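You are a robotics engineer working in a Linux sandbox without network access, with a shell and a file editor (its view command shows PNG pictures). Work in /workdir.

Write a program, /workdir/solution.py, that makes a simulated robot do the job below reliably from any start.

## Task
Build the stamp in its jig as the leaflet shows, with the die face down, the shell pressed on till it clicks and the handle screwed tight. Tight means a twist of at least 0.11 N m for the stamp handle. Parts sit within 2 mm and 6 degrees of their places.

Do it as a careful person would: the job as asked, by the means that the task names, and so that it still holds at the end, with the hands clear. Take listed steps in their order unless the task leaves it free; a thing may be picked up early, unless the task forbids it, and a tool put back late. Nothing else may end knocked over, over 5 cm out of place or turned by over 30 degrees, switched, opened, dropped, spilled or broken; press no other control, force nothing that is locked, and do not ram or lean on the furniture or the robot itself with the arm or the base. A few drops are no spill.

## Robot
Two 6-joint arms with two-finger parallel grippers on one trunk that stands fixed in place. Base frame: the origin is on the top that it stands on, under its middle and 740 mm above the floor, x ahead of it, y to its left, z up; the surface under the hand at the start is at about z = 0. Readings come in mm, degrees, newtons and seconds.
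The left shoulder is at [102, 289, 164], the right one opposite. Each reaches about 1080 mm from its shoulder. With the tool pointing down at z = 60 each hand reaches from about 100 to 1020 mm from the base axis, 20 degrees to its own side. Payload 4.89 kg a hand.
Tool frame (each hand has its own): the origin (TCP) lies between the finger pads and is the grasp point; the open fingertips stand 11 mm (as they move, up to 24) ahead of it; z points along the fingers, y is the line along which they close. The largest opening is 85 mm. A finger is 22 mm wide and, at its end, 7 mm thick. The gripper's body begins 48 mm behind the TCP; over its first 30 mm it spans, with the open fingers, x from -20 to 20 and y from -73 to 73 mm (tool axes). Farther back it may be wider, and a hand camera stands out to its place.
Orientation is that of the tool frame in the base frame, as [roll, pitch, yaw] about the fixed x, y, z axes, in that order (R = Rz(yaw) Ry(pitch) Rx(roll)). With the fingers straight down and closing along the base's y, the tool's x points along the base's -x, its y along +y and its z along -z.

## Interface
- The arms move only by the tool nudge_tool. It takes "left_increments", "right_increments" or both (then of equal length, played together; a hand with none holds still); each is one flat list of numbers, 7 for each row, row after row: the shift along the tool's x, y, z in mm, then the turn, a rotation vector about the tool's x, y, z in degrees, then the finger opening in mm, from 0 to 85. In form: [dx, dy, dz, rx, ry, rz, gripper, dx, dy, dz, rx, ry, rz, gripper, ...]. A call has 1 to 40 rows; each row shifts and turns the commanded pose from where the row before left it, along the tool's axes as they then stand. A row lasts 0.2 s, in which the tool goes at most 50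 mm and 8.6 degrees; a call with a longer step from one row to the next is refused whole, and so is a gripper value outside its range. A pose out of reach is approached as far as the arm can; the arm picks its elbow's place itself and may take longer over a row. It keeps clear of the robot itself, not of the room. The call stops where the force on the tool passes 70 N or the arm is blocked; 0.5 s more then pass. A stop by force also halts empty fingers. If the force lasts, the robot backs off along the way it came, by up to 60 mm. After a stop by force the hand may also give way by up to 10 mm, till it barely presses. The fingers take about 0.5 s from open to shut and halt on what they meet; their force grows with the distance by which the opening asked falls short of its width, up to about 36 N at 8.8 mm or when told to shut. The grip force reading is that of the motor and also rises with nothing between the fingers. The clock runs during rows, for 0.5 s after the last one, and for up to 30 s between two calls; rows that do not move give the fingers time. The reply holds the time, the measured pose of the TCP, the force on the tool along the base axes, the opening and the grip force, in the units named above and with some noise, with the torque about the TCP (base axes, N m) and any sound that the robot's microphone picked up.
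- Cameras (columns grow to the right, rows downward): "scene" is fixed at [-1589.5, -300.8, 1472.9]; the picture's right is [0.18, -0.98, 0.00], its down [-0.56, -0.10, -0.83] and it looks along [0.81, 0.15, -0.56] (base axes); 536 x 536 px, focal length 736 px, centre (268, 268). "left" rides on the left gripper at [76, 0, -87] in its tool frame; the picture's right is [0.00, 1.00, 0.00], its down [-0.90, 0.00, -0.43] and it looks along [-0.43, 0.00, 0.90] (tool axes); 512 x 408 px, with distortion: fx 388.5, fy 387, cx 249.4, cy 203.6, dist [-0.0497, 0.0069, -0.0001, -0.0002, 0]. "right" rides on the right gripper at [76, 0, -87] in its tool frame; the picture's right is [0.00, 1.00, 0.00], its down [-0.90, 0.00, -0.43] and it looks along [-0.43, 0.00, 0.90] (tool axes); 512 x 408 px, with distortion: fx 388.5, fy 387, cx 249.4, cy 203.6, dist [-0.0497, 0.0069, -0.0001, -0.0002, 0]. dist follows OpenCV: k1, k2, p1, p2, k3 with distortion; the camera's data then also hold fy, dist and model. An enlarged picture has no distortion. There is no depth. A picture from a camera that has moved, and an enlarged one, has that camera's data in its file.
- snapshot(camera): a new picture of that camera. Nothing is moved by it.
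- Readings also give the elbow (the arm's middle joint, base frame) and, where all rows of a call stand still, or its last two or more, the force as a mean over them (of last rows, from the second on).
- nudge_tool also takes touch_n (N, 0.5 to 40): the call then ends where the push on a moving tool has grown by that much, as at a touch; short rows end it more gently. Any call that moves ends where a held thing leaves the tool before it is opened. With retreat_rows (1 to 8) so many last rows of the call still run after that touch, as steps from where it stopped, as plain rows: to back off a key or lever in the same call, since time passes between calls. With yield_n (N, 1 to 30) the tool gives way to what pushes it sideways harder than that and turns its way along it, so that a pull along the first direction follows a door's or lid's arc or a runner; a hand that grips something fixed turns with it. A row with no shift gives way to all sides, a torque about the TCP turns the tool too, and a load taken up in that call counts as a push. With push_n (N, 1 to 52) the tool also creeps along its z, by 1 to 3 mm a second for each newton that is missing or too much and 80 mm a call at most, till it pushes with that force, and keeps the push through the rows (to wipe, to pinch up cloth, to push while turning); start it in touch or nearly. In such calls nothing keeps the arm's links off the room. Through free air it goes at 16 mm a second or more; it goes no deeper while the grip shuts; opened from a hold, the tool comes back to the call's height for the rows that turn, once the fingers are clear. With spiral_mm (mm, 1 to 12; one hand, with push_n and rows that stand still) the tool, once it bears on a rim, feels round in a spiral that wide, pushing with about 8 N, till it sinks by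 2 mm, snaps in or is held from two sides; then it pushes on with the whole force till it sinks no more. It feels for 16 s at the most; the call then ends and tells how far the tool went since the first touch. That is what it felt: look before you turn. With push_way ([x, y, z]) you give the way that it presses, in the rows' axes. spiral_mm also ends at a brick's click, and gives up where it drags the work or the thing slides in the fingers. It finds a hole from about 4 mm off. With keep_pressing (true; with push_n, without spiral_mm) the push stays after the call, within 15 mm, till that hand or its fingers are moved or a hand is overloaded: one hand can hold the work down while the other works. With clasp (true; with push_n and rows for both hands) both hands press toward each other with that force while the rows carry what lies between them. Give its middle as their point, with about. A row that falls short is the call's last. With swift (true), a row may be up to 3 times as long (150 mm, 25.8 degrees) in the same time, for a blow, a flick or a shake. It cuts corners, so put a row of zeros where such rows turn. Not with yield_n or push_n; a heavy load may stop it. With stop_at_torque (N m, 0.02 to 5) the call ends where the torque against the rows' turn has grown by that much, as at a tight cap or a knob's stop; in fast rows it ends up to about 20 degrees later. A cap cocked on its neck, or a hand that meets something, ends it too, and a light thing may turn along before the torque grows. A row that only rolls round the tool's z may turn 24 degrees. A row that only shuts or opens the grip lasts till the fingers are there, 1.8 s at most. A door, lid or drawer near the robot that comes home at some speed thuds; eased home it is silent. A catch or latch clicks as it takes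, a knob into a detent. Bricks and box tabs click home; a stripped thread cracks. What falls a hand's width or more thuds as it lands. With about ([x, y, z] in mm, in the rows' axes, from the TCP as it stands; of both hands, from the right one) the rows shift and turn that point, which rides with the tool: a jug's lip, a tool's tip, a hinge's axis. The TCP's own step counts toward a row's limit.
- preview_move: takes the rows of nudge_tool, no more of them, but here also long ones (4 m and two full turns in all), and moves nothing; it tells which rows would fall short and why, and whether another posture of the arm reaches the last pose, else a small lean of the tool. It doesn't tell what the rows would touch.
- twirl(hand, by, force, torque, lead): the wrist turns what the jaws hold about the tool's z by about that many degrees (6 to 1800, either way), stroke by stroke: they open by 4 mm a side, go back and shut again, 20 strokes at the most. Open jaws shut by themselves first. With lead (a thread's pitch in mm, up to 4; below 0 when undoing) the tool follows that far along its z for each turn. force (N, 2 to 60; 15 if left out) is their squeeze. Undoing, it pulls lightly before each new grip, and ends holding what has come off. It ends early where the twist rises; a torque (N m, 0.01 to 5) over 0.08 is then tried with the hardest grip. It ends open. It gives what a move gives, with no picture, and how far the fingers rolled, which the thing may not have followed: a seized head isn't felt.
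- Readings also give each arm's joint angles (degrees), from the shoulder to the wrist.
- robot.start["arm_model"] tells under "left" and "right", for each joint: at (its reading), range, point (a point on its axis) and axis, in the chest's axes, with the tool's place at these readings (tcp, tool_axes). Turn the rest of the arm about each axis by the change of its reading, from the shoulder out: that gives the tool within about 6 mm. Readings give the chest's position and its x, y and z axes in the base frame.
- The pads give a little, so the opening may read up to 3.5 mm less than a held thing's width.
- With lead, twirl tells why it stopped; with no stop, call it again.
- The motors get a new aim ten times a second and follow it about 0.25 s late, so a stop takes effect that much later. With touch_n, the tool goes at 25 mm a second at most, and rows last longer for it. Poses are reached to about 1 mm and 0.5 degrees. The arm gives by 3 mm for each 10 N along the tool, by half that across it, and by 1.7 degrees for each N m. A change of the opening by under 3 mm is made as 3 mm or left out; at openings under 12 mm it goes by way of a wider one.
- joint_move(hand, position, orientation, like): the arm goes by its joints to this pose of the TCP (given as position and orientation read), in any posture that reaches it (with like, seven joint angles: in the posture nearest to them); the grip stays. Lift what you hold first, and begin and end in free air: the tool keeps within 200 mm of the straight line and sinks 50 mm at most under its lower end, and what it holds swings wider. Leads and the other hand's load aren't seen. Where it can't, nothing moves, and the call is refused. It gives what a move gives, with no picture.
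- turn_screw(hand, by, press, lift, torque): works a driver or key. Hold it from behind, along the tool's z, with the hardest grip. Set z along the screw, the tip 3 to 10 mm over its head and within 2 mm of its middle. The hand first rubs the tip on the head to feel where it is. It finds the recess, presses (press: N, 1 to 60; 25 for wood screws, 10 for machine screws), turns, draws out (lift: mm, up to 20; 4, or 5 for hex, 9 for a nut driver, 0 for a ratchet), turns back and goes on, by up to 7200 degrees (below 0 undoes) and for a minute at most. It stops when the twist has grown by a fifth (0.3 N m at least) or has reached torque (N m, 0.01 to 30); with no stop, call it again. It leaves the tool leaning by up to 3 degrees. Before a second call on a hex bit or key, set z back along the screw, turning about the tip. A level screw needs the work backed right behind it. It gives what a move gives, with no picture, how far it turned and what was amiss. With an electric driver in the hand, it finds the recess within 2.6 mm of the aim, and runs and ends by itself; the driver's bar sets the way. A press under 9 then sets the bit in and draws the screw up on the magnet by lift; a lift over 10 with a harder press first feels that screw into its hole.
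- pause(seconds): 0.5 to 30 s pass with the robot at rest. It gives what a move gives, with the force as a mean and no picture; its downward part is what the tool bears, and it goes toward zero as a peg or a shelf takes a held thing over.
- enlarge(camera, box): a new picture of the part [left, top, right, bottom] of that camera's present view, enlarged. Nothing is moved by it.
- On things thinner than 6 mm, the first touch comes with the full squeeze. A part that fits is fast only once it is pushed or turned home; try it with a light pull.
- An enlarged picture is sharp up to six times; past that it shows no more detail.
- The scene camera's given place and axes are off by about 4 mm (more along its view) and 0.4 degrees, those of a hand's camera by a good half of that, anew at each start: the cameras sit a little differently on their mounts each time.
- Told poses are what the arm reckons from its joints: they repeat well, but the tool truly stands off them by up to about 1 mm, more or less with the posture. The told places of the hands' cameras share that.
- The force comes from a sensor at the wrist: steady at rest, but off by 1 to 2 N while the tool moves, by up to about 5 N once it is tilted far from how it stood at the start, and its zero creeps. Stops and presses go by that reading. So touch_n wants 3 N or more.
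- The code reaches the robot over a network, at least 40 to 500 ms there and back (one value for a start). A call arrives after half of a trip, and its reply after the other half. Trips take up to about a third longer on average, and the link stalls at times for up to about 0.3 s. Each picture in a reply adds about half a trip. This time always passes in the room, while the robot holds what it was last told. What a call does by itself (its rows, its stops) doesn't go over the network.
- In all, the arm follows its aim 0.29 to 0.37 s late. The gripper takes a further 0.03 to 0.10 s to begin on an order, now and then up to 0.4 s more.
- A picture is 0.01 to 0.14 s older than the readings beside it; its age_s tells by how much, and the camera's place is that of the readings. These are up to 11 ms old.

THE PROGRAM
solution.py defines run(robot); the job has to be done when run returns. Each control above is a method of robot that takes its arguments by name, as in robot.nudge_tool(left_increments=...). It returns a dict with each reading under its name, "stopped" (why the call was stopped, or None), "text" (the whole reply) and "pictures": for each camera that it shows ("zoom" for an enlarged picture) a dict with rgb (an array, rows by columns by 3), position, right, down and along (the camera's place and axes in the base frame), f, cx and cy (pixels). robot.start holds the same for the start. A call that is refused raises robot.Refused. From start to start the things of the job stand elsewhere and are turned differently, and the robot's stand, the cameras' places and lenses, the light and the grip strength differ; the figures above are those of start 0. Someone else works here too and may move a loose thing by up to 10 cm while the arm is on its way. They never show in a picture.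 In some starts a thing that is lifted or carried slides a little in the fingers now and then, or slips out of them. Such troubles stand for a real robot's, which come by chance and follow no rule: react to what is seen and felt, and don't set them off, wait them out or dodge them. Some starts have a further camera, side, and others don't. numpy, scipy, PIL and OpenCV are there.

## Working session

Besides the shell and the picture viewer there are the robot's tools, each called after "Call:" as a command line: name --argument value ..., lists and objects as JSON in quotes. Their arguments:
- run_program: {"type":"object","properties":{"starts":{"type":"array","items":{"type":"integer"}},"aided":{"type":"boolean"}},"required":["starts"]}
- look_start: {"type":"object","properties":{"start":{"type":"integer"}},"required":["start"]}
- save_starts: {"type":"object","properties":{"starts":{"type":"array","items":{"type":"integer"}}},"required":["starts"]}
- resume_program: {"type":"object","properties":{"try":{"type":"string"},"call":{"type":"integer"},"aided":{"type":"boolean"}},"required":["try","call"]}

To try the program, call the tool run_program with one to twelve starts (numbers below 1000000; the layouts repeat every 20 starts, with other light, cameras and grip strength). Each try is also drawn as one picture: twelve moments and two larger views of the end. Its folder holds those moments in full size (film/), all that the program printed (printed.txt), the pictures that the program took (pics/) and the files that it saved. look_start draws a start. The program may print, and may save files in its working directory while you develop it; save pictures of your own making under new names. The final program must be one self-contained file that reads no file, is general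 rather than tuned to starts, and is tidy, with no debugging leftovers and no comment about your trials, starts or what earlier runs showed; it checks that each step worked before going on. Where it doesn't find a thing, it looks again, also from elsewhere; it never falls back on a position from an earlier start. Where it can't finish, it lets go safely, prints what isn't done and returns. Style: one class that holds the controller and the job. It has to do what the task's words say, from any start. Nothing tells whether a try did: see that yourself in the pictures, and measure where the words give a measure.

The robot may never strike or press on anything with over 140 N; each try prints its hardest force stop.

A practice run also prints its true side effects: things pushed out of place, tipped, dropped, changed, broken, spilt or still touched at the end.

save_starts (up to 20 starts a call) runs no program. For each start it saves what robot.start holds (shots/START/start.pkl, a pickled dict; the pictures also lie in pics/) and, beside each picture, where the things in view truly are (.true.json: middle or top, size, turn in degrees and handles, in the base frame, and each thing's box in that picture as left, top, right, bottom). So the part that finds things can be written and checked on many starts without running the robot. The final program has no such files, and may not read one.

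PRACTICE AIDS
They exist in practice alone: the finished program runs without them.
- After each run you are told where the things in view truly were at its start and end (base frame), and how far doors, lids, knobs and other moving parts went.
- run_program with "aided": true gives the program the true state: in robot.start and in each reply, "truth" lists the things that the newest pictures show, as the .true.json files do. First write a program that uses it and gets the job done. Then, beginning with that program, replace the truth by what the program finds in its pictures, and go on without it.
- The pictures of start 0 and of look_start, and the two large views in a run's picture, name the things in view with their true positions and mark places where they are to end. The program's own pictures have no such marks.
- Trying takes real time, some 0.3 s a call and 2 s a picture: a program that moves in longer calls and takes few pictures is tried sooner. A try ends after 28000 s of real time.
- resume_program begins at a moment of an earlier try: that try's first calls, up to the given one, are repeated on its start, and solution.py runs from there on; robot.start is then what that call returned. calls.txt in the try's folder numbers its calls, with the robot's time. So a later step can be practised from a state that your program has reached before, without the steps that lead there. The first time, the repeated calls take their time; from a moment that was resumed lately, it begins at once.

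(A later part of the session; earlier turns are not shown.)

```bash
cd /workdir && wc -l core.py core_021.py dev.py && sed -n 1,420p core.py
```

```text
  823 core.py
  724 core_021.py
   65 dev.py
 1612 total
"""Builds the stamp in its jig: frame, die, felt, shell and handle.

Lengths are in mm and angles in degrees. A stop of the tool is (x, y, z, yaw, pitch); at yaw 0 and
pitch 0 the fingers point down, close along y, and the hand's camera is on the robot's side.
"""
from itertools import product
from types import SimpleNamespace

import cv2
import numpy as np
from scipy.ndimage import gaussian_filter1d, maximum_filter1d, median_filter
from scipy.spatial import ConvexHull
from scipy.spatial.transform import Rotation
from scipy.stats import qmc

X, Y, Z = np.eye(3)
SIDE = {"left": 1, "right": -1}
OTHER = {"left": "right", "right": "left"}
TRIES = 8
HUB = 110         # height of the tool between jobs
COLLAR = 28       # top of the frame's collar in the jig
STUD = 46         # top of the shell's stud in the jig
SCREWED = 94      # top of the handle when it is screwed home
PITCH = 1.25
TWIST = 0.17
TIPPED = -60      # pitch of the tool after it has tipped a thing over

# Size, height of the underside once in the jig, and the grips in order of preference:
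# (tool's turn from the long side, width between the pads, fingertips above the underside).
PARTS = {
    "frame": SimpleNamespace(size=(58, 38, 16), seat=12, grips=((90, 54.2, 9.3), (0, 38, 2.5))),
    "die": SimpleNamespace(size=(48, 28, 10), seat=12, grips=((90, 48, 4.3), (0, 28, 4.3))),
    "felt": SimpleNamespace(size=(48, 28, 9), seat=22, grips=((90, 48, 3.5), (0, 28, 3.5))),
    "shell": SimpleNamespace(size=(60, 40, 27), seat=20.2, grips=((90, 60, 5), (0, 40, 5))),
    "lying handle": SimpleNamespace(size=(86, 30, 30), grips=((0, 30, 7),)),
    "handle": SimpleNamespace(size=(30, 30, 56), grips=((0, 30, 35),)),
    "jig": SimpleNamespace(size=(116, 84, 12)),
    "walls": SimpleNamespace(size=(73, 53, 18)),
}
SHAPES = {"handle": ("lying handle", "handle")}

# Views of the table as (x, y towards the other arm, z, pitch).
SURVEY = ((302, 0, 359, -25), (302, 190, 359, -25), (302, -190, 359, -25), (300, -120, 330, -5),
          (300, 120, 330, -5), (340, 300, 330, -10), (210, 0, 350, -30), (210, -130, 340, -35),
          (220, 150, 340, -35), (380, -300, 330, -10), (380, 60, 350, -25), (400, 330, 340, -35))


class StampBuilder:
    def __init__(self, robot):
        self.robot = robot
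        self.state = robot.start
        self.hand = "right"
        self.opening = dict.fromkeys(SIDE, 85.0)
        self.swing = dict.fromkeys(SIDE)
        self.cameras = {hand: self.mounting(hand) for hand in SIDE}
        self.models = self.make_models()
        self.spread = qmc.Sobol(6, seed=0).random(4096) * 2 - 1
        self.dice = np.random.default_rng(0)
        self.todo = ["frame", "die", "felt", "shell", "handle"]
        self.things = {}
        self.jigs = {}
        self.slack = np.zeros(3)
        self.held = None
        self.heard = ""

    # Geometry

    @staticmethod
    def turn(axis, degrees):
        return Rotation.from_euler(axis, degrees, degrees=True).as_matrix()

    @staticmethod
    def heading(axes):
        return np.degrees(np.arctan2(-axes[0, 1], axes[1, 1]))

    @staticmethod
    def fold(degrees, period=180):
        return (degrees + period / 2) % period - period / 2

    @staticmethod
    def tip(opening):
        """How far the fingertips stand ahead of the tool's origin."""
        return np.sqrt(57 ** 2 - (opening / 2 - 6) ** 2) - 33

    @staticmethod
    def thing(shape, place, axes):
        return SimpleNamespace(shape=shape, place=np.array(place, float), axes=axes)

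    @staticmethod
    def block(x, y, z):
        return np.array(list(product(x, y, z)), float)

    @staticmethod
    def mirrored(*pieces):
        return [np.array(piece) * (a, b, 1) for piece in pieces for a in (1, -1) for b in (1, -1)]

    def attitude(self, yaw, pitch=0):
        return self.turn("z", yaw) @ self.turn("y", 180 - pitch)

    def make_models(self):
        """Each thing as convex solids and drawn lines, standing on z = 0 with its long side along x."""
        def slab(length, width, *z):
            return self.block((-length / 2, length / 2), (-width / 2, width / 2), z)

        def ring(radius, z, count=20):
            angles = np.linspace(0, 2 * np.pi, count + 1)
            return np.c_[radius * np.cos(angles), radius * np.sin(angles), np.full(count + 1, z)]

        def model(cue, least, solids, lines=()):
            return SimpleNamespace(cue=cue, least=least, solids=solids, lines=lines)

        rings = [ring(*step) for step in ((11.8, 0), (12.1, 10), (9.2, 15), (9.3, 24), (14.5, 34.6),
                                          (15.5, 47), (14.1, 52.4), (12.2, 55))]
        handle = [np.r_[low, high] for low, high in zip(rings, rings[1:])]
        frame = self.mirrored(
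            self.block((24.4, 29), (0, 19), (0, 7.3)), self.block((0, 29), (14.4, 19), (0, 7.3)),
            self.block((22.15, 25), (0, 15), (0, 3)), self.block((0, 25), (12.15, 15), (0, 3)),
            self.block((24.4, 27.1), (0, 17.1), (7, 15.5)), self.block((11.1, 27.1), (14.4, 17.1), (7, 15.5)))
        jig = self.mirrored(
            [(0, 41.7, 11.7), (57.7, 41.7, 11.7), (57.7, 0, 11.7)],
            [(31.3, 0, 18), (31.3, 26.5, 18), (36.4, 26.5, 18), (36.4, 0, 18)],
            [(29.4, 21.4, 18), (13.2, 21.4, 18), (13.2, 26.5, 18), (29.4, 26.5, 18)],
            ring(3.6, 12.3, 10) + (49.2, 33.1, 0))
        return {
            "jig": model("light", 0.55, [], jig),
            "frame": model("black", 0.7, frame),
            "die": model("grey", 0.82, [slab(47.9, 27.9, 3.2, 9.7)]),
            "felt": model("red", 0.86, [slab(47.9, 27.8, 0.4, 8.7)]),
            "shell": model("red", 0.72, [np.r_[slab(60, 40, 0, 13.7), slab(57.8, 37.6, 17.5)]], [ring(12.1, 19)]),
            "handle": model("red", 0.78, handle),
            "lying handle": model("red", 0.76, [(s - 43 * Z) @ self.turn("y", 85).T + 15 * Z for s in handle]),
        }

    def solids(self, thing):
        return [solid @ thing.axes.T + thing.place for solid in self.models[thing.shape].solids]

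    def skin(self, shape):
        """Points spread evenly over a model's surface, and their normals."""
        hulls = [ConvexHull(solid) for solid in self.models[shape].solids]
        corners = np.vstack([hull.points[hull.simplices] for hull in hulls])
        areas = np.linalg.norm(np.cross(corners[:, 1] - corners[:, 0], corners[:, 2] - corners[:, 0]), axis=1)
        share, a, b = self.spread[:, :3].T / 2 + 0.5
        index = np.searchsorted(np.cumsum(areas) / areas.sum(), share)
        points = np.einsum("cp,pck->pk", [1 - a ** 0.5, a ** 0.5 * (1 - b), a ** 0.5 * b], corners[index])
        normals = np.vstack([hull.equations[:, :3] for hull in hulls])[index]
        beyond = np.c_[points + 0.2 * normals, np.ones(len(points))]
        outer = np.all([(beyond @ hull.equations.T).max(1) > 0 for hull in hulls], 0)
        return points[outer], normals[outer]

    def points(self, thing):
        return self.skin(thing.shape)[0] @ thing.axes.T + thing.place

    def gaps(self, points):
        """For each known thing, how far the points are outside its footprint."""
        return np.array([(np.abs((points - thing.place) @ thing.axes) - np.array(PARTS[thing.shape].size) / 2)[:, :2].max(1)
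                         for thing in self.things.values()])

    def floor(self, points, margin):
        """The height of the tallest known thing within a margin of each point."""
        tops = [thing.place[2] + PARTS[thing.shape].size[2] for thing in self.things.values()]
        return ((self.gaps(points) < margin).T * tops).max(1)

    # Arms

    def read(self, name, hand=None):
        return np.array(self.state[f"{hand or self.hand}_{name}"], float)

    def tool(self, hand=None):
        return self.read("position", hand), self.turn("xyz", self.read("orientation", hand))

    def here(self, hand=None):
        """The tool's present stop, its yaw counted as far as the wrist is wound."""
        (place, axes), joints = self.tool(hand), self.read("joint angles", hand)
        wound = SIDE[hand or self.hand] * (joints[-1] - joints[0])
        return np.r_[place, wound + self.fold(self.heading(axes) - wound, 360),
                     np.degrees(np.arctan2(-axes[2, 0], -axes[2, 2]))]

    def call(self, control, **arguments):
        self.state = getattr(self.robot, control)(**arguments)
        self.heard += str(self.state.get("heard") or "")
        return self.state

    def route(self, stops, hand, step, arc):
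        (place, axes), last, rows = self.tool(hand), self.here(hand), []
        for stop in np.array(stops, float):
            count = int(max(np.linalg.norm((stop - last)[:3]) / step, np.linalg.norm((stop - last)[3:]) / arc)) + 1
            for point in np.linspace(last, stop, count + 1)[1:]:
                aim = self.attitude(*point[3:])
                roll = Rotation.from_matrix(axes.T @ aim).as_rotvec(degrees=True)
                rows.append([*(point[:3] - place) @ axes, *roll])
                place, axes = point[:3], aim
            last = stop
        return rows

    def increments(self, rows, hand):
        return {f"{hand}_increments": [float(v) for row in rows for v in (*row, self.opening[hand])]}

    def play(self, rows, hand=None, **options):
        """Runs the rows; false if they were stopped."""
        for first in range(0, len(rows), 40):
            self.call("nudge_tool", **self.increments(rows[first:first + 40], hand or self.hand), **options)
            if self.state["stopped"]:
                return False
        return True

    def move(self, *stops, hand=None, step=45):
        """Goes along the stops; false if the tool did not get to the last."""
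        going = self.play(self.route(stops, hand, step, 7.5) + [[0] * 6] * 2, hand)
        return going and np.abs(self.here(hand) - stops[-1]).max() < 8

    def reaches(self, *stops):
        rows = self.route(stops, self.hand, 300, 60)
        return self.robot.preview_move(**self.increments(rows, self.hand))["text"].startswith("every row")

    def shift(self, way, step=20, **options):
        count = int(np.linalg.norm(way) / step) + 1
        return self.play([[*way @ self.tool()[1] / count, 0, 0, 0]] * count + [[0] * 6] * 2, **options)

    def to_height(self, z, step=20, **options):
        return self.shift((z - self.here()[2]) * Z, step, **options)

    def rise(self, z=HUB):
        for _ in range(2):
            if self.here()[2] < z - 2:
                self.to_height(z)

    def settle(self, stop):
        """Brings the tool closely to a stop; the arm answers small corrections only after a detour."""
        for _ in range(8):
            miss = np.array(stop) - self.here()
            if np.linalg.norm(miss[:2]) < 0.4 and abs(miss[3]) < 0.5:
                break
            aim = self.here() + miss * (0.6 if np.abs(miss).max() < 1 else 1)
            if not self.move(aim + (2, 2, 2, 1, 0), aim):
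                return False
        return True

    def grip(self, opening):
        self.opening[self.hand] = float(np.clip(opening, 0, 85))
        self.play([[0] * 6] * 4)

    def swing_to(self, hand, swing):
        """Folds an arm up over its shoulder, turned outwards by swing; None brings it back to work."""
        def folded(angle):
            x, y, _ = self.turn("z", angle) @ (220 - max(0, angle - 90), -127, 0) + (60, 420, 0)
            return x, SIDE[hand] * y, 670, SIDE[hand] * angle, 0

        start, gate = self.swing[hand], (400, SIDE[hand] * 420, 600, 0, 0)
        if start == swing:
            return
        stops = [folded(angle) for angle in np.linspace(start or 0, swing or 0, 6)]
        if start is None:
            stops = [(*self.here(hand)[:2], 400, 0, 0), gate] + stops
        if swing is None:
            stops += [gate, (320, 0, 350, 0, 0)]
        if not self.move(*stops, hand=hand):
            raise RuntimeError(f"the {hand} arm was stopped on its way")
        self.swing[hand] = swing

    def use(self, hand, swing=90):
        self.swing_to(OTHER[hand], swing)
        self.swing_to(hand, None)
        self.hand = hand
        if hand not in self.jigs:
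            self.calibrate()

    # Pictures

    def mounting(self, hand):
        picture, (place, axes) = self.robot.start["pictures"][hand], self.tool(hand)
        return dict(picture, position=(np.array(picture["position"]) - place) @ axes,
                    axes=np.array([picture[key] for key in ("right", "down", "along")]) @ axes)

    def view(self, centre=None, half=50):
        """A picture from the working hand: whole, or enlarged to half this size round a point."""
        camera, (place, axes) = self.cameras[self.hand], self.tool()
        pose = dict(position=place + axes @ camera["position"], axes=camera["axes"] @ axes.T,
                    tool=(place, axes), opening=self.read("grip_width"))
        if centre is None:
            return dict(self.robot.snapshot(camera=self.hand)["pictures"][self.hand], **pose)
        middle = self.project(dict(camera, **pose), centre)
        size = half * camera["f"] / np.linalg.norm(centre - pose["position"])
        box = np.clip(np.r_[middle - size, middle + size], 0, camera["rgb"].shape[1::-1] * 2)
        return dict(self.robot.enlarge(camera=self.hand, box=box.astype(int).tolist())["pictures"]["zoom"], **pose)

    @staticmethod
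    def project(view, points):
        local = (points - view["position"]) @ view["axes"].T
        flat = local[..., :2] / np.maximum(local[..., 2:], 10)
        k1, k2 = view.get("dist", (0, 0))[:2]
        square = np.minimum((flat ** 2).sum(-1, keepdims=True), 2)
        flat = flat * (1 + k1 * square + k2 * square ** 2)
        return flat * (view["f"], view.get("fy", view["f"])) + (view["cx"], view["cy"])

    @staticmethod
    def sample(image, pixels):
        return cv2.remap(image, np.float32(pixels), None, cv2.INTER_LINEAR, borderMode=cv2.BORDER_REPLICATE)

    @staticmethod
    def cue(view, name):
        """An image in which things of one colour stand out by more than 1, whatever the light."""
        weights = {"red": (3.3, -1.65, -1.65), "black": (-1.1, -1.1, -1.1), "grey": (-7.5, -7.5, 11.25),
                   "blue": (-12.5, -12.5, 25), "light": (4, 4, 4)}[name]
        return np.log(np.float32(view["rgb"]) + 10) @ np.float32(weights)

    def cover(self, view, solids):
        mask = np.zeros(view["rgb"].shape[:2], np.float32)
        for solid in solids:
            cv2.fillConvexPoly(mask, cv2.convexHull(np.int32(self.project(view, solid) * 16)), 1, shift=4)
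        return mask

    def hidden(self, view, screens=()):
        """Where the picture's border, the fingers or further solids are in the way."""
        (place, axes), y, z = view["tool"], view["opening"] / 2, self.tip(view["opening"])
        finger = (self.block((-12, 12), (y - 1, y + 9), (z + 1, z - 38)),
                  np.r_[self.block((-14, 14), (y + 2, y + 13), [z - 14]), self.block((-20, 20), (y, y + 36), (z - 42, z - 55))])
        mask = self.cover(view, [s * (1, side, 1) @ axes.T + place for s in finger for side in (1, -1)] + list(screens))
        mask[[0, -1]] = mask[:, [0, -1]] = 1
        return mask

    def outline(self, view, shape, place, axes):
        """Points on a model's silhouette and lines: in space, in the picture, their normals, which is which."""
        model = self.models[shape]
        solids = [solid @ axes.T + place for solid in model.solids]
        hulls = [s[cv2.convexHull(np.float32(self.project(view, s)), returnPoints=False)[:, 0]] for s in solids]
        lines = [np.r_[hull, hull[:1]] for hull in hulls] + [line @ axes.T + place for line in model.lines]
        starts, ways = np.vstack([line[:-1] for line in lines]), np.vstack([np.diff(line, axis=0) for line in lines])
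        lengths = np.linalg.norm(ways, axis=1)
        ends = np.cumsum(lengths)
        marks = np.arange(0.5, ends[-1], 2)
        index = np.searchsorted(ends, marks)
        points = starts[index] + ways[index] * (1 - (ends[index] - marks) / lengths[index])[:, None]
        pixels = self.project(view, points)
        along = self.project(view, points + 0.01 * ways[index]) - pixels
        normals = along[:, ::-1] * (1, -1) / (np.linalg.norm(along, axis=1, keepdims=True) + 1e-9)
        rim = index < sum(map(len, hulls))
        outer = ~rim | (self.sample(self.cover(view, solids), [pixels + 2 * normals])[0] < 0.5)
        return points[outer], pixels[outer], normals[outer], rim[outer]

    def agreement(self, view, thing, screens, twists, blur):
        """For each small twist of a model, how much of its outline lies on edges; and how much is in sight."""
        image = view["likeness"] * 3 if "likeness" in view else self.cue(view, self.models[thing.shape].cue)
        marks = self.outline(view, thing.shape, thing.place, thing.axes)
        seen = self.sample(self.hidden(view, screens), [marks[1]])[0] == 0
        if seen.sum() < 12:
            return np.zeros(len(twists)), 0
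        points, pixels, normals, rim = (mark[seen] for mark in marks)
        moves = np.eye(6)[:, None, :3] + np.cross(np.eye(6)[:, None, 3:], points - thing.place)
        slopes = ((self.project(view, points + 0.001 * moves) - pixels) * normals).sum(-1) / 0.001
        offsets = np.rint(2 * twists @ slopes).astype(int)
        scale = view["f"] / np.linalg.norm(thing.place - view["position"])
        span, sigma = np.abs(offsets).max() + int(6 * scale) + 4, 2 * max(blur * scale, 0.8)
        profiles = self.sample(image, pixels[:, None] + np.arange(-span, span + 1)[:, None] / 2 * normals[:, None])
        edges = -2.5 * sigma * gaussian_filter1d(profiles, sigma, order=1)
        edges = np.where(rim[:, None], np.maximum(edges, 0), np.abs(edges))
        edges /= np.maximum(edges.max(1, keepdims=True), 1)
        return edges[np.arange(len(edges)), offsets + span].mean(1), seen.mean()

    def fit(self, views, guess, shifts, turns=(), screens=()):
        """Lays a model on the pictures' edges, within the given shifts and turns of a guess."""
        freedom = np.array([np.r_[s, 0, 0, 0] for s in shifts] + [np.r_[0, 0, 0, np.radians(t)] for t in turns])
        thing = SimpleNamespace(**vars(guess))
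        for size, blur in ((1, 1), (0.35, 0.6), (0.12, 0.4), (0.05, 0.3)):
            twists = size * self.spread[:16 * 4 ** len(freedom), :len(freedom)] @ freedom
            scores, seen = zip(*(self.agreement(view, thing, screens, twists, blur) for view in views))
            scores = np.average(scores, 0, np.add(seen, 1e-6))
            twist = np.average(twists, 0, np.exp((scores - scores.max()) / 0.005))
            thing.place, thing.axes = thing.place + twist[:3], Rotation.from_rotvec(twist[3:]).as_matrix() @ thing.axes
        thing.score, thing.seen = scores.max(), np.mean(seen)
        return thing

    def spot(self, view, shape):
        """The places on the table where a picture shows a model."""
        model = self.models[shape]
        solids = model.solids or [np.vstack(model.lines)]
        image = self.cue(view, "blue" if shape == "jig" else model.cue)
        ground = median_filter(cv2.resize(image, None, fx=1 / 12, fy=1 / 12, interpolation=cv2.INTER_AREA), 15)
        image = cv2.GaussianBlur(image - cv2.resize(ground, image.shape[::-1]), (0, 0), 1)
        image = np.clip(image, 0, 3 if shape == "frame" else 2) * (1 - self.hidden(view))
        cells = np.moveaxis(np.mgrid[-30:630:3, -480:480:3, 0:1][..., 0], 0, -1).astype(float)
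        plan = self.sample(image, self.project(view, cells + np.vstack(solids)[:, 2].max() / 2 * Z))
        above = dict(position=3000 * Z, axes=np.array([Y, X, -Z]), f=1000, cx=27, cy=27, rgb=np.zeros((55, 55)))
        yaws = range(0, {"lying handle": 360, "handle": 1}.get(shape, 180), 10)
        matches = []
        for yaw in yaws:
            inside = self.cover(above, [solid @ self.turn("z", yaw).T for solid in solids])
            around = cv2.dilate(inside, np.ones((7, 7))) - inside
            matches.append(cv2.filter2D(plan, -1, inside / inside.sum() - around / around.sum()))
        best, found = np.max(matches, 0), []
        for _ in range(4):
            cell = np.unravel_index(best.argmax(), best.shape)
            if best[cell] < 0.8:
                break
            yaw = yaws[np.argmax([match[cell] for match in matches])]
            found.append(self.fit([view], self.thing(shape, cells[cell], self.turn("z", yaw)), (7 * X, 7 * Y), [12 * Z]))
            best[np.linalg.norm(cells - cells[cell], axis=-1) < 40] = 0
        return [thing for thing in found if thing.score > model.least and thing.seen > 0.7]

    def search(self, names):
        """Looks from one place after another till two views agree on each thing, which a print can't fake."""
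        sightings = []
        self.rise()
        self.grip(85)
        for x, y, z, pitch in SURVEY:
            missing = [name for name in names if name not in self.things]
            stop = (x, -SIDE[self.hand] * y, z, 0, pitch)
            if not missing or not self.reaches(stop):
                continue
            self.move(stop)
            view, earlier = self.view(), list(sightings)
            for name in missing:
                found = [thing for shape in SHAPES.get(name, [name]) for thing in self.spot(view, shape)]
                sightings += found
                for thing in sorted(found, key=lambda thing: thing.score):
                    if any(old.shape == thing.shape and np.linalg.norm(old.place - thing.place) < 7 for old in earlier):
                        self.things[name] = thing
        self.move((320, 0, 300, 0, 0))

    def find(self, name):
        if name not in self.things:
```

```bash
cd /workdir && sed -n 420,830p core.py
```

```text
        if name not in self.things:
            self.search(self.todo)
        if name not in self.things:
            self.use(OTHER[self.hand])
            self.search(self.todo)
        if name not in self.things:
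            raise RuntimeError(f"the {name} is nowhere to be seen")
        return self.things[name]

    def calibrate(self):
        """Sees the jig from four sides, which gives its place and the error of the camera's mount."""
        for _ in range(3):
            if "jig" not in self.things:
                self.search(["jig"])
            if "jig" not in self.things:
                continue
            place, axes, error = self.things["jig"].place.copy(), self.things["jig"].axes, np.zeros(3)
            self.grip(85)
            views = []
            for yaw in (90, 0, -90, -180):
                self.move((*place[:2], 100, SIDE[self.hand] * yaw, 0))
                views.append(self.view(place, 72))
            system = np.vstack([np.c_[X, Y, -view["tool"][1]] for view in views])
            for shifts in ((10 * X, 10 * Y), (4 * X, 4 * Y, 6 * Z), (2 * X, 2 * Y)):
                fits = [self.fit([dict(view, position=view["position"] + view["tool"][1] @ error)],
                                 self.thing("jig", place, axes), shifts, [2 * Z]) for view in views]
                measured = np.concatenate([fit.place for fit in fits])
                solution = np.linalg.lstsq(system, measured, rcond=None)[0]
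                place[:2], error = solution[:2], error + solution[2:]
                axes = Rotation.from_matrix([fit.axes for fit in fits]).mean().as_matrix()
            if np.abs(system @ solution - measured).max() < 1 and np.mean([fit.score for fit in fits]) > 0.5:
                self.cameras[self.hand]["position"] += error
                self.jigs[self.hand] = np.r_[place[:2], self.heading(axes)]
                self.things.update({name: self.thing(name, place, axes) for name in ("jig", "walls")})
                return
            del self.things["jig"]
        raise RuntimeError("the jig could not be made out")

    def likeness(self, view, shape):
        """How much each pixel looks like a part, from 0 to 1; a half where that can't be told."""
        cues = [self.cue(view, name) for name in ("red", "black", "blue")]
        red, dark, blue = (cv2.GaussianBlur(cue - np.median(cue), (0, 0), 1) for cue in cues)
        colour = self.models[shape].cue
        signs = {"red": [red / 2], "black": [(dark - 2) / 1.5, 2 - red],
                 "grey": [(blue - 1.5) / 2, (dark - 0.8) / 0.6, (3.6 - dark) / 0.8, 2 - red]}[colour]
        alike = [solid for thing in self.things.values() if thing.shape in self.models
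                 and self.models[thing.shape].cue == colour for solid in self.solids(thing)]
        image = np.clip(np.min(signs, 0), 0, 1) * (1 - cv2.dilate(self.cover(view, alike), np.ones((5, 5))) / 2)
        return np.where(self.hidden(view) > 0, np.float32(0.5), image)

    def enclose(self, views, shape, centre):
        """The pose near a centre in which a model's silhouettes hold most of the likeness."""
        images = [cv2.GaussianBlur(view["likeness"], (0, 0), 1) - 0.5 for view in views]
        cells = np.moveaxis(np.mgrid[-110:110:4, -110:110:4, 4:72:4], 0, -1).reshape(55, -1, 3) + np.r_[centre[:2], 0]
        fill = [self.sample(cv2.blur(image, (15, 15)), self.project(view, cells)) for view, image in zip(views, images)]
        chances = np.exp(12 * np.mean(fill, 0, float)).ravel()
        places = self.dice.choice(cells.reshape(-1, 3), 4000, p=chances / chances.sum())
        turns = Rotation.random(4000, self.dice)
        points, normals = self.skin(shape)
        for size in np.geomspace(7, 1, 10):
            count, back = int(130 + 300 / size), np.swapaxes(turns.as_matrix(), 1, 2)
            spots, faces = (points[:count] - points.mean(0)) @ back + places[:, None], normals[:count] @ back
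            scores = 0.05 * np.minimum(spots[..., 2].min(1), 0)
            for view, image in zip(views, images):
                rays = view["position"] - places
                shown = np.abs(np.einsum("npk,nk->np", faces, rays / np.linalg.norm(rays, axis=1)[:, None]))
                scores += (shown * self.sample(image, self.project(view, spots))).mean(1)
            parents = np.repeat(np.argsort(-scores)[:50], 12)
            steps = self.dice.normal(0, size, (600, 6)) * np.tile(np.linspace(0, 1, 12), 50)[:, None]
            places, turns = places[parents] + steps[:, :3], Rotation.from_rotvec(steps[:, 3:] / 18) * turns[parents]
        return self.thing(shape, places[0] - turns[0].apply(points.mean(0)), turns[0].as_matrix())

    def locate(self, name, centre):
        """Finds a part near a centre in whatever pose it has fallen; None if it isn't there."""
        self.rise()
        self.opening[self.hand] = 85
        views = []
        for yaw in (-115, -60, 0, 60, 115):
            stop = (*centre[:2] + 60 * self.attitude(yaw)[:2, 0], 130, yaw, 0)
            if self.reaches(stop) and self.move(stop):
                views.append(self.view())
        return self.pose(views, name, centre) if len(views) > 2 else None

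    def pose(self, views, name, centre):
        views = [dict(view, likeness=self.likeness(view, name)) for view in views]
        found = self.enclose(views, name, centre)
        middle = self.skin(name)[0].mean(0)
        over = found.axes * (1, -1, -1)
        guesses = [found, self.thing(name, found.place + (found.axes - over) @ middle, over)]
        for size in (1, 0.6):
            guesses = [self.fit(views, guess, 4 * size * np.eye(3), 9 * size * np.eye(3)) for guess in guesses]
        return guesses

    # Handling

    def site(self, z, turn=0):
        """The stop over the stamp's middle, with the tool turned so far from its long side."""
        x, y, yaw = self.jigs[self.hand] + self.slack
        return np.array([x, y, z, self.fold(yaw + turn), 0])

    def go_home(self):
        self.rise()
        self.move(self.site(HUB, 90))

    def forget(self):
        self.things = {name: thing for name, thing in self.things.items() if name not in self.todo}

    def room(self, thing, yaw, opening):
        """The gap that the open fingers keep from the other things."""
        fingers = self.block(np.linspace(-11, 11, 5), np.outer((1, -1), opening / 2 + np.array([0, 4, 8])).ravel(), [0])
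        fingers = fingers @ self.turn("z", yaw).T + thing.place
        gaps = [np.abs((fingers - other.place) @ other.axes)[:, :2] - np.array(PARTS[other.shape].size) / 2
                for other in self.things.values() if other is not thing]
        return np.vstack(gaps).max(1).min()

    def choose_grip(self, thing):
        """The roomiest grip that an arm reaches; changes arms where the present one can't."""
        grips = []
        for rank, (turn, width, tips) in enumerate(PARTS[thing.shape].grips):
            first = 0 if thing.shape == "handle" else self.fold(self.heading(thing.axes) + turn)
            for yaw, spare in product((first, first - 180, first + 180), (16, 8)):
                room = min(self.room(thing, yaw, width + spare), 5)
                grips.append(SimpleNamespace(yaw=yaw, turn=turn, width=width, opening=width + spare, tips=tips,
                                             cost=rank + abs(yaw) / 120 - spare / 4 - 3 * room))
        grips.sort(key=lambda grip: grip.cost)
        far = "right" if thing.place[1] > 0 else "left"
        postures = [(self.hand, self.swing[OTHER[self.hand]]), (OTHER[self.hand], 90), (far, -30), (far, 120)]
        for hand, swing in postures:
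            self.rise()
            self.use(hand, swing)
            self.go_home()
            for grip in grips:
                low = grip.tips + self.tip(grip.width)
                if self.reaches(*((*thing.place[:2], z, grip.yaw, 0) for z in (HUB, low))):
                    return grip
        raise RuntimeError(f"the {thing.shape} is out of reach")

    def look_at(self, thing, yaw):
        """Measures a thing from just above it; None if it is no longer there."""
        top = np.vstack(self.models[thing.shape].solids)[:, 2].max()
        self.opening[self.hand] = 85
        self.move((*thing.place[:2], HUB, yaw, 0), (*thing.place[:2], 80 + top / 2, yaw, 0))
        view = self.view(thing.place + top / 2 * Z, 55)
        thing = self.fit(view, thing.shape, thing.place, thing.axes, (10 * X, 10 * Y), [15 * Z])
        return thing if thing.score > 0.65 else None

    def holding(self):
        return self.opening[self.hand] + 3 < self.read("grip_width") < self.held.width + 2

    def seize(self, thing, width):
        """Shuts the fingers on a thing and notes where it then sits in them."""
        self.grip(width - 10)
        place, axes = self.tool()
        twist = self.fold(self.heading(axes) - self.heading(thing.axes), 90)
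        self.held = SimpleNamespace(shape=thing.shape, width=width, origin=self.here(),
                                    place=(thing.place - place) @ axes * (1, 0, 1),
                                    axes=axes.T @ self.turn("z", twist) @ thing.axes)
        if not self.holding():
            self.release()
        return self.held is not None

    def release(self):
        self.grip(self.held.width + 18)
        self.held = None

    def pick(self, name):
        """Takes a thing from the table, from above."""
        grip = self.choose_grip(self.find(name))
        thing = self.look_at(self.things[name], grip.yaw)
        if thing is None:
            return None
        if thing.shape != "handle":
            grip.yaw += self.fold(self.heading(thing.axes) + grip.turn - grip.yaw)
        low = grip.tips + self.tip(grip.width)
        self.opening[self.hand] = grip.opening
        self.move((*thing.place[:2], low + 30, grip.yaw, 0))
        if self.to_height(low, 4, touch_n=6) and self.seize(thing, grip.width):
            return grip
        return None

    def carry(self, underside, *stops):
        """Lifts the held thing and takes it along the stops; false if it was lost."""
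        going = self.to_height(self.held.origin[2] + underside, 10) and self.move(*stops, step=25)
        if not (going and self.holding()):
            self.let_go()
        return self.held is not None

    def set_down(self, stop):
        """Lowers the held thing at a stop till the table bears it, and lets go."""
        if self.move(np.r_[stop[:2], self.here()[2], stop[3:]], stop + (0, 0, 15, 0, 0), step=25):
            self.to_height(stop[2] - 5, 2, touch_n=4)
        self.release()

    def let_go(self):
        """Puts a thing that is still held back where it was taken from."""
        if self.held and self.holding():
            self.rise(self.held.origin[2] + STUD + 6)
            self.set_down(self.held.origin)
        elif self.held:
            self.release()

    def probe(self, expected, opening):
        """Feels with both fingertips for the height of what lies in the jig."""
        self.opening[self.hand] = opening
        ahead = self.tip(opening)
        self.move(self.site(ahead + max(expected + 8, STUD), 90))
        self.to_height(ahead + expected - 3, 2, touch_n=5)
        return self.here()[2] - ahead

    # The job

    def insert(self, name, grip):
        """Lowers a picked part into the jig and lets it go; where it jams, it is put back."""
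        rest = self.held.origin[2]
        stop = self.site(rest + (WALLS if name == "frame" else COLLAR) + 4, grip.turn)
        if abs(stop[3]) > 80 and stop[3] * grip.yaw < 0:
            stop[3] += np.copysign(180, grip.yaw)
        stop[:2] -= (self.attitude(stop[3]) @ self.held.place)[:2]
        if self.carry(CARRY, np.r_[stop[:2], rest + CARRY, stop[3:]], stop) and self.settle(stop):
            if name in ("die", "felt"):
                goal, spare = COLLAR + 0.7 + self.tip(self.read("grip_width")), 1.5
            else:
                goal, spare = rest + PARTS[name].seat - 2, 5.5
            self.to_height(goal, 2, touch_n=5)
            if self.here()[2] < goal + spare:
                self.release()
        self.let_go()

    def seated(self, name):
        """Checks by sight and by touch that a part lies in its place."""
        self.rise(95)
        self.opening[self.hand] = 85
        self.move(self.site(100, 90))
        x, y, yaw = self.jigs[self.hand]
        place, axes = np.array([x, y, PARTS[name].seat]), self.turn("z", yaw)
        if name != "die":
            walls = self.mirrored(self.block((29.4, 36.4), (0, 26.5), (12, 18)), self.block((13, 30), (19.4, 26.5), (12, 18)))
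            seen = self.fit(self.view(place + 8 * Z), name, place, axes, (5 * X, 5 * Y), [8 * Z],
                            [wall @ axes.T + (x, y, 0) for wall in walls])
            slack = np.r_[seen.place[:2] - (x, y), self.fold(self.heading(seen.axes) - yaw)]
            if seen.score < 0.5 or np.linalg.norm(slack[:2]) > 2 or abs(slack[2]) > 3:
                return False
            if name != "felt":
                self.slack = slack
        top, opening = {"frame": (COLLAR, 46), "die": (22, 16), "felt": (31, 24), "shell": (37.5, 30)}[name]
        return abs(self.probe(top, opening) - top) < 1.5

    def install(self, name):
        for _ in range(TRIES):
            grip = self.pick(name)
            if grip:
                self.insert(name, grip)
                if self.seated(name):
                    x, y, yaw = self.jigs[self.hand]
                    self.things[name] = SimpleNamespace(shape=name, place=np.array([x, y, PARTS[name].seat]),
                                                        axes=self.turn("z", yaw))
                    return
            self.forget()
        raise RuntimeError(f"the {name} would not go into its place")

    def click(self):
        """With the fingertips on the shell, presses harder step by step till it is heard to snap."""
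        idle = self.read("contact_force")[2]
        while "snap" not in self.heard:
            if self.read("contact_force")[2] - idle > 45 or self.here()[2] < self.tip(30) + 33:
                raise RuntimeError("the shell did not click")
            self.shift(-2 * Z, 1)
        self.rise(75)
        if not self.seated("shell"):
            raise RuntimeError("the shell does not sit level")

    def free_spot(self, z, pitch=0):
        """A stop on the robot's side of the jig where the handle can be turned over."""
        return np.array([min(200, self.site(0)[0] - 100), -80 * SIDE[self.hand], z, 90 * SIDE[self.hand], pitch])

    def slanted_grip(self, handle):
        """The stop for taking the lying handle from over its knob end, if the hand has room there."""
        way, jig = handle.axes[:, 0], self.things["jig"].place
        camera = handle.place + 110 * way
        if camera[0] > max(handle.place[0] - 20, jig[0] + 40):
            return None
        if min(np.linalg.norm(handle.place + reach * way - jig) for reach in (0, 40, 80, 120)) < 95:
            return None
        first = self.fold(self.heading(handle.axes) + 180, 360)
        for yaw in (first, first - 360 * np.sign(first)):
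            stop = np.r_[handle.place + 15.3 * Z - 16 * self.attitude(yaw, 25)[:, 2], yaw, 25]
            if self.reaches(np.r_[stop[:2], HUB, stop[3:]], stop):
                return stop
        return None

    def lay_out_handle(self):
        """Lays the handle on the free spot, its knob pointing across the table."""
        grip = self.pick("handle")
        if not grip:
            return self.forget()
        stop = self.free_spot(self.held.origin[2])
        if (self.attitude(stop[3]) @ self.held.axes)[1, 0] * stop[1] < 0:
            stop[3] *= -1
        held = self.held
        if not self.carry(STUD + 6, stop + (0, 0, STUD + 6, 0, 0)):
            return self.forget()
        self.set_down(stop)
        self.things["handle"] = SimpleNamespace(shape=held.shape, place=stop[:3] * (1, 1, 0),
                                                axes=self.turn("z", -stop[3] if stop[3] * stop[1] < 0 else stop[3]))

    def stand_handle(self, yaw):
        """Takes the lying handle at a slant and tips it upright on the free spot."""
        handle = self.look_at(self.things["handle"], self.fold(yaw))
        stop = self.slanted_grip(handle) if handle else None
        if stop is None:
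            return self.forget()
        approach = 45 * self.attitude(*stop[3:])[:, 2]
        self.opening[self.hand] = 50
        self.move(np.r_[stop[:2] - approach[:2], HUB, stop[3:]], stop - np.r_[approach, 0, 0])
        if not (self.shift(stop[:3] - self.here()[:3], 4, touch_n=6) and self.seize(handle, 30)):
            return self.forget()
        spot = self.free_spot(51.5, -60)
        if not self.carry(STUD + 10, np.r_[stop[:2], 100, stop[3], 0], np.r_[spot[:2], 100, spot[3], 0], spot + (0, 0, 30, 0, 0)):
            return self.forget()
        self.set_down(spot)
        place, axes = self.tool()
        self.grip(60)
        self.shift(-45 * axes[:, 2])
        self.move(np.r_[self.here()[:2], HUB + 15, spot[3], -45], np.r_[spot[:2], HUB + 15, 0, 0])
        self.things["handle"] = SimpleNamespace(shape="handle", axes=np.eye(3),
                                                place=(place + 16 * axes[:, 2]) * (1, 1, 0))

    def set_on_stud(self):
        """Sets the standing handle on the stud, and keeps hold of it."""
        grip = self.pick("handle")
        if not grip:
            return False
        rest = self.held.origin[2]
        stop = self.site(rest + STUD + 6, 90)
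        stop[:2] -= (self.attitude(stop[3]) @ self.held.place)[:2]
        if self.carry(STUD + 6, stop) and self.settle(stop):
            self.to_height(rest + STUD - 6, 2, touch_n=4)
            if self.holding() and self.here()[2] < rest + STUD - 1:
                return True
        self.let_go()
        return False

    def tighten(self):
        """Turns the handle on in small steps till the wrist feels the twist; false if it turns freely."""
        self.grip(44)
        idle = np.mean([self.call("pause", seconds=0.5)[f"{self.hand}_ft_torque"][2] for _ in range(3)])
        self.grip(18)
        for _ in range(24):
            self.play([[0, 0, 0, 0, 0, 2]] + [[0] * 6] * 3)
            if self.read("ft_torque")[2] - idle > TWIST:
                return True
        return False

    def screw(self):
        self.shift(-2 * Z, 1)
        tight = False
        for _ in range(5):
            self.call("twirl", hand=self.hand, by=1800, force=15, torque=TWIST, lead=PITCH)
            tight = self.state["stopped"] and self.tighten()
            if tight:
                break
        self.release()
        self.rise(SCREWED + 40)
        if not tight or abs(self.probe(SCREWED, 4) - SCREWED) > 1.5:
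            raise RuntimeError("the handle did not screw down tight")

    def mount_handle(self):
        for _ in range(2 * TRIES):
            handle = self.find("handle")
            if handle.shape == "handle":
                if self.set_on_stud():
                    return self.screw()
                self.forget()
                continue
            self.go_home()
            stop = self.slanted_grip(handle)
            if stop is None:
                self.lay_out_handle()
            else:
                self.stand_handle(stop[3])
        raise RuntimeError("the handle would not go onto the stud")

    def build(self):
        try:
            for hand in SIDE:
                self.move((*self.here(hand)[:2], 400, 0, 0), hand=hand)
            self.use("right")
            for name in list(self.todo):
                if name == "handle":
                    self.mount_handle()
                else:
                    self.install(name)
                if name == "shell":
                    self.click()
                self.todo.remove(name)
            print("The stamp is built.")
        except (RuntimeError, self.robot.Refused) as trouble:
            print(f"Not done: {', '.join(self.todo)} ({trouble}).")
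            self.let_go()
        self.rise(200)


def run(robot):
    StampBuilder(robot).build()
```

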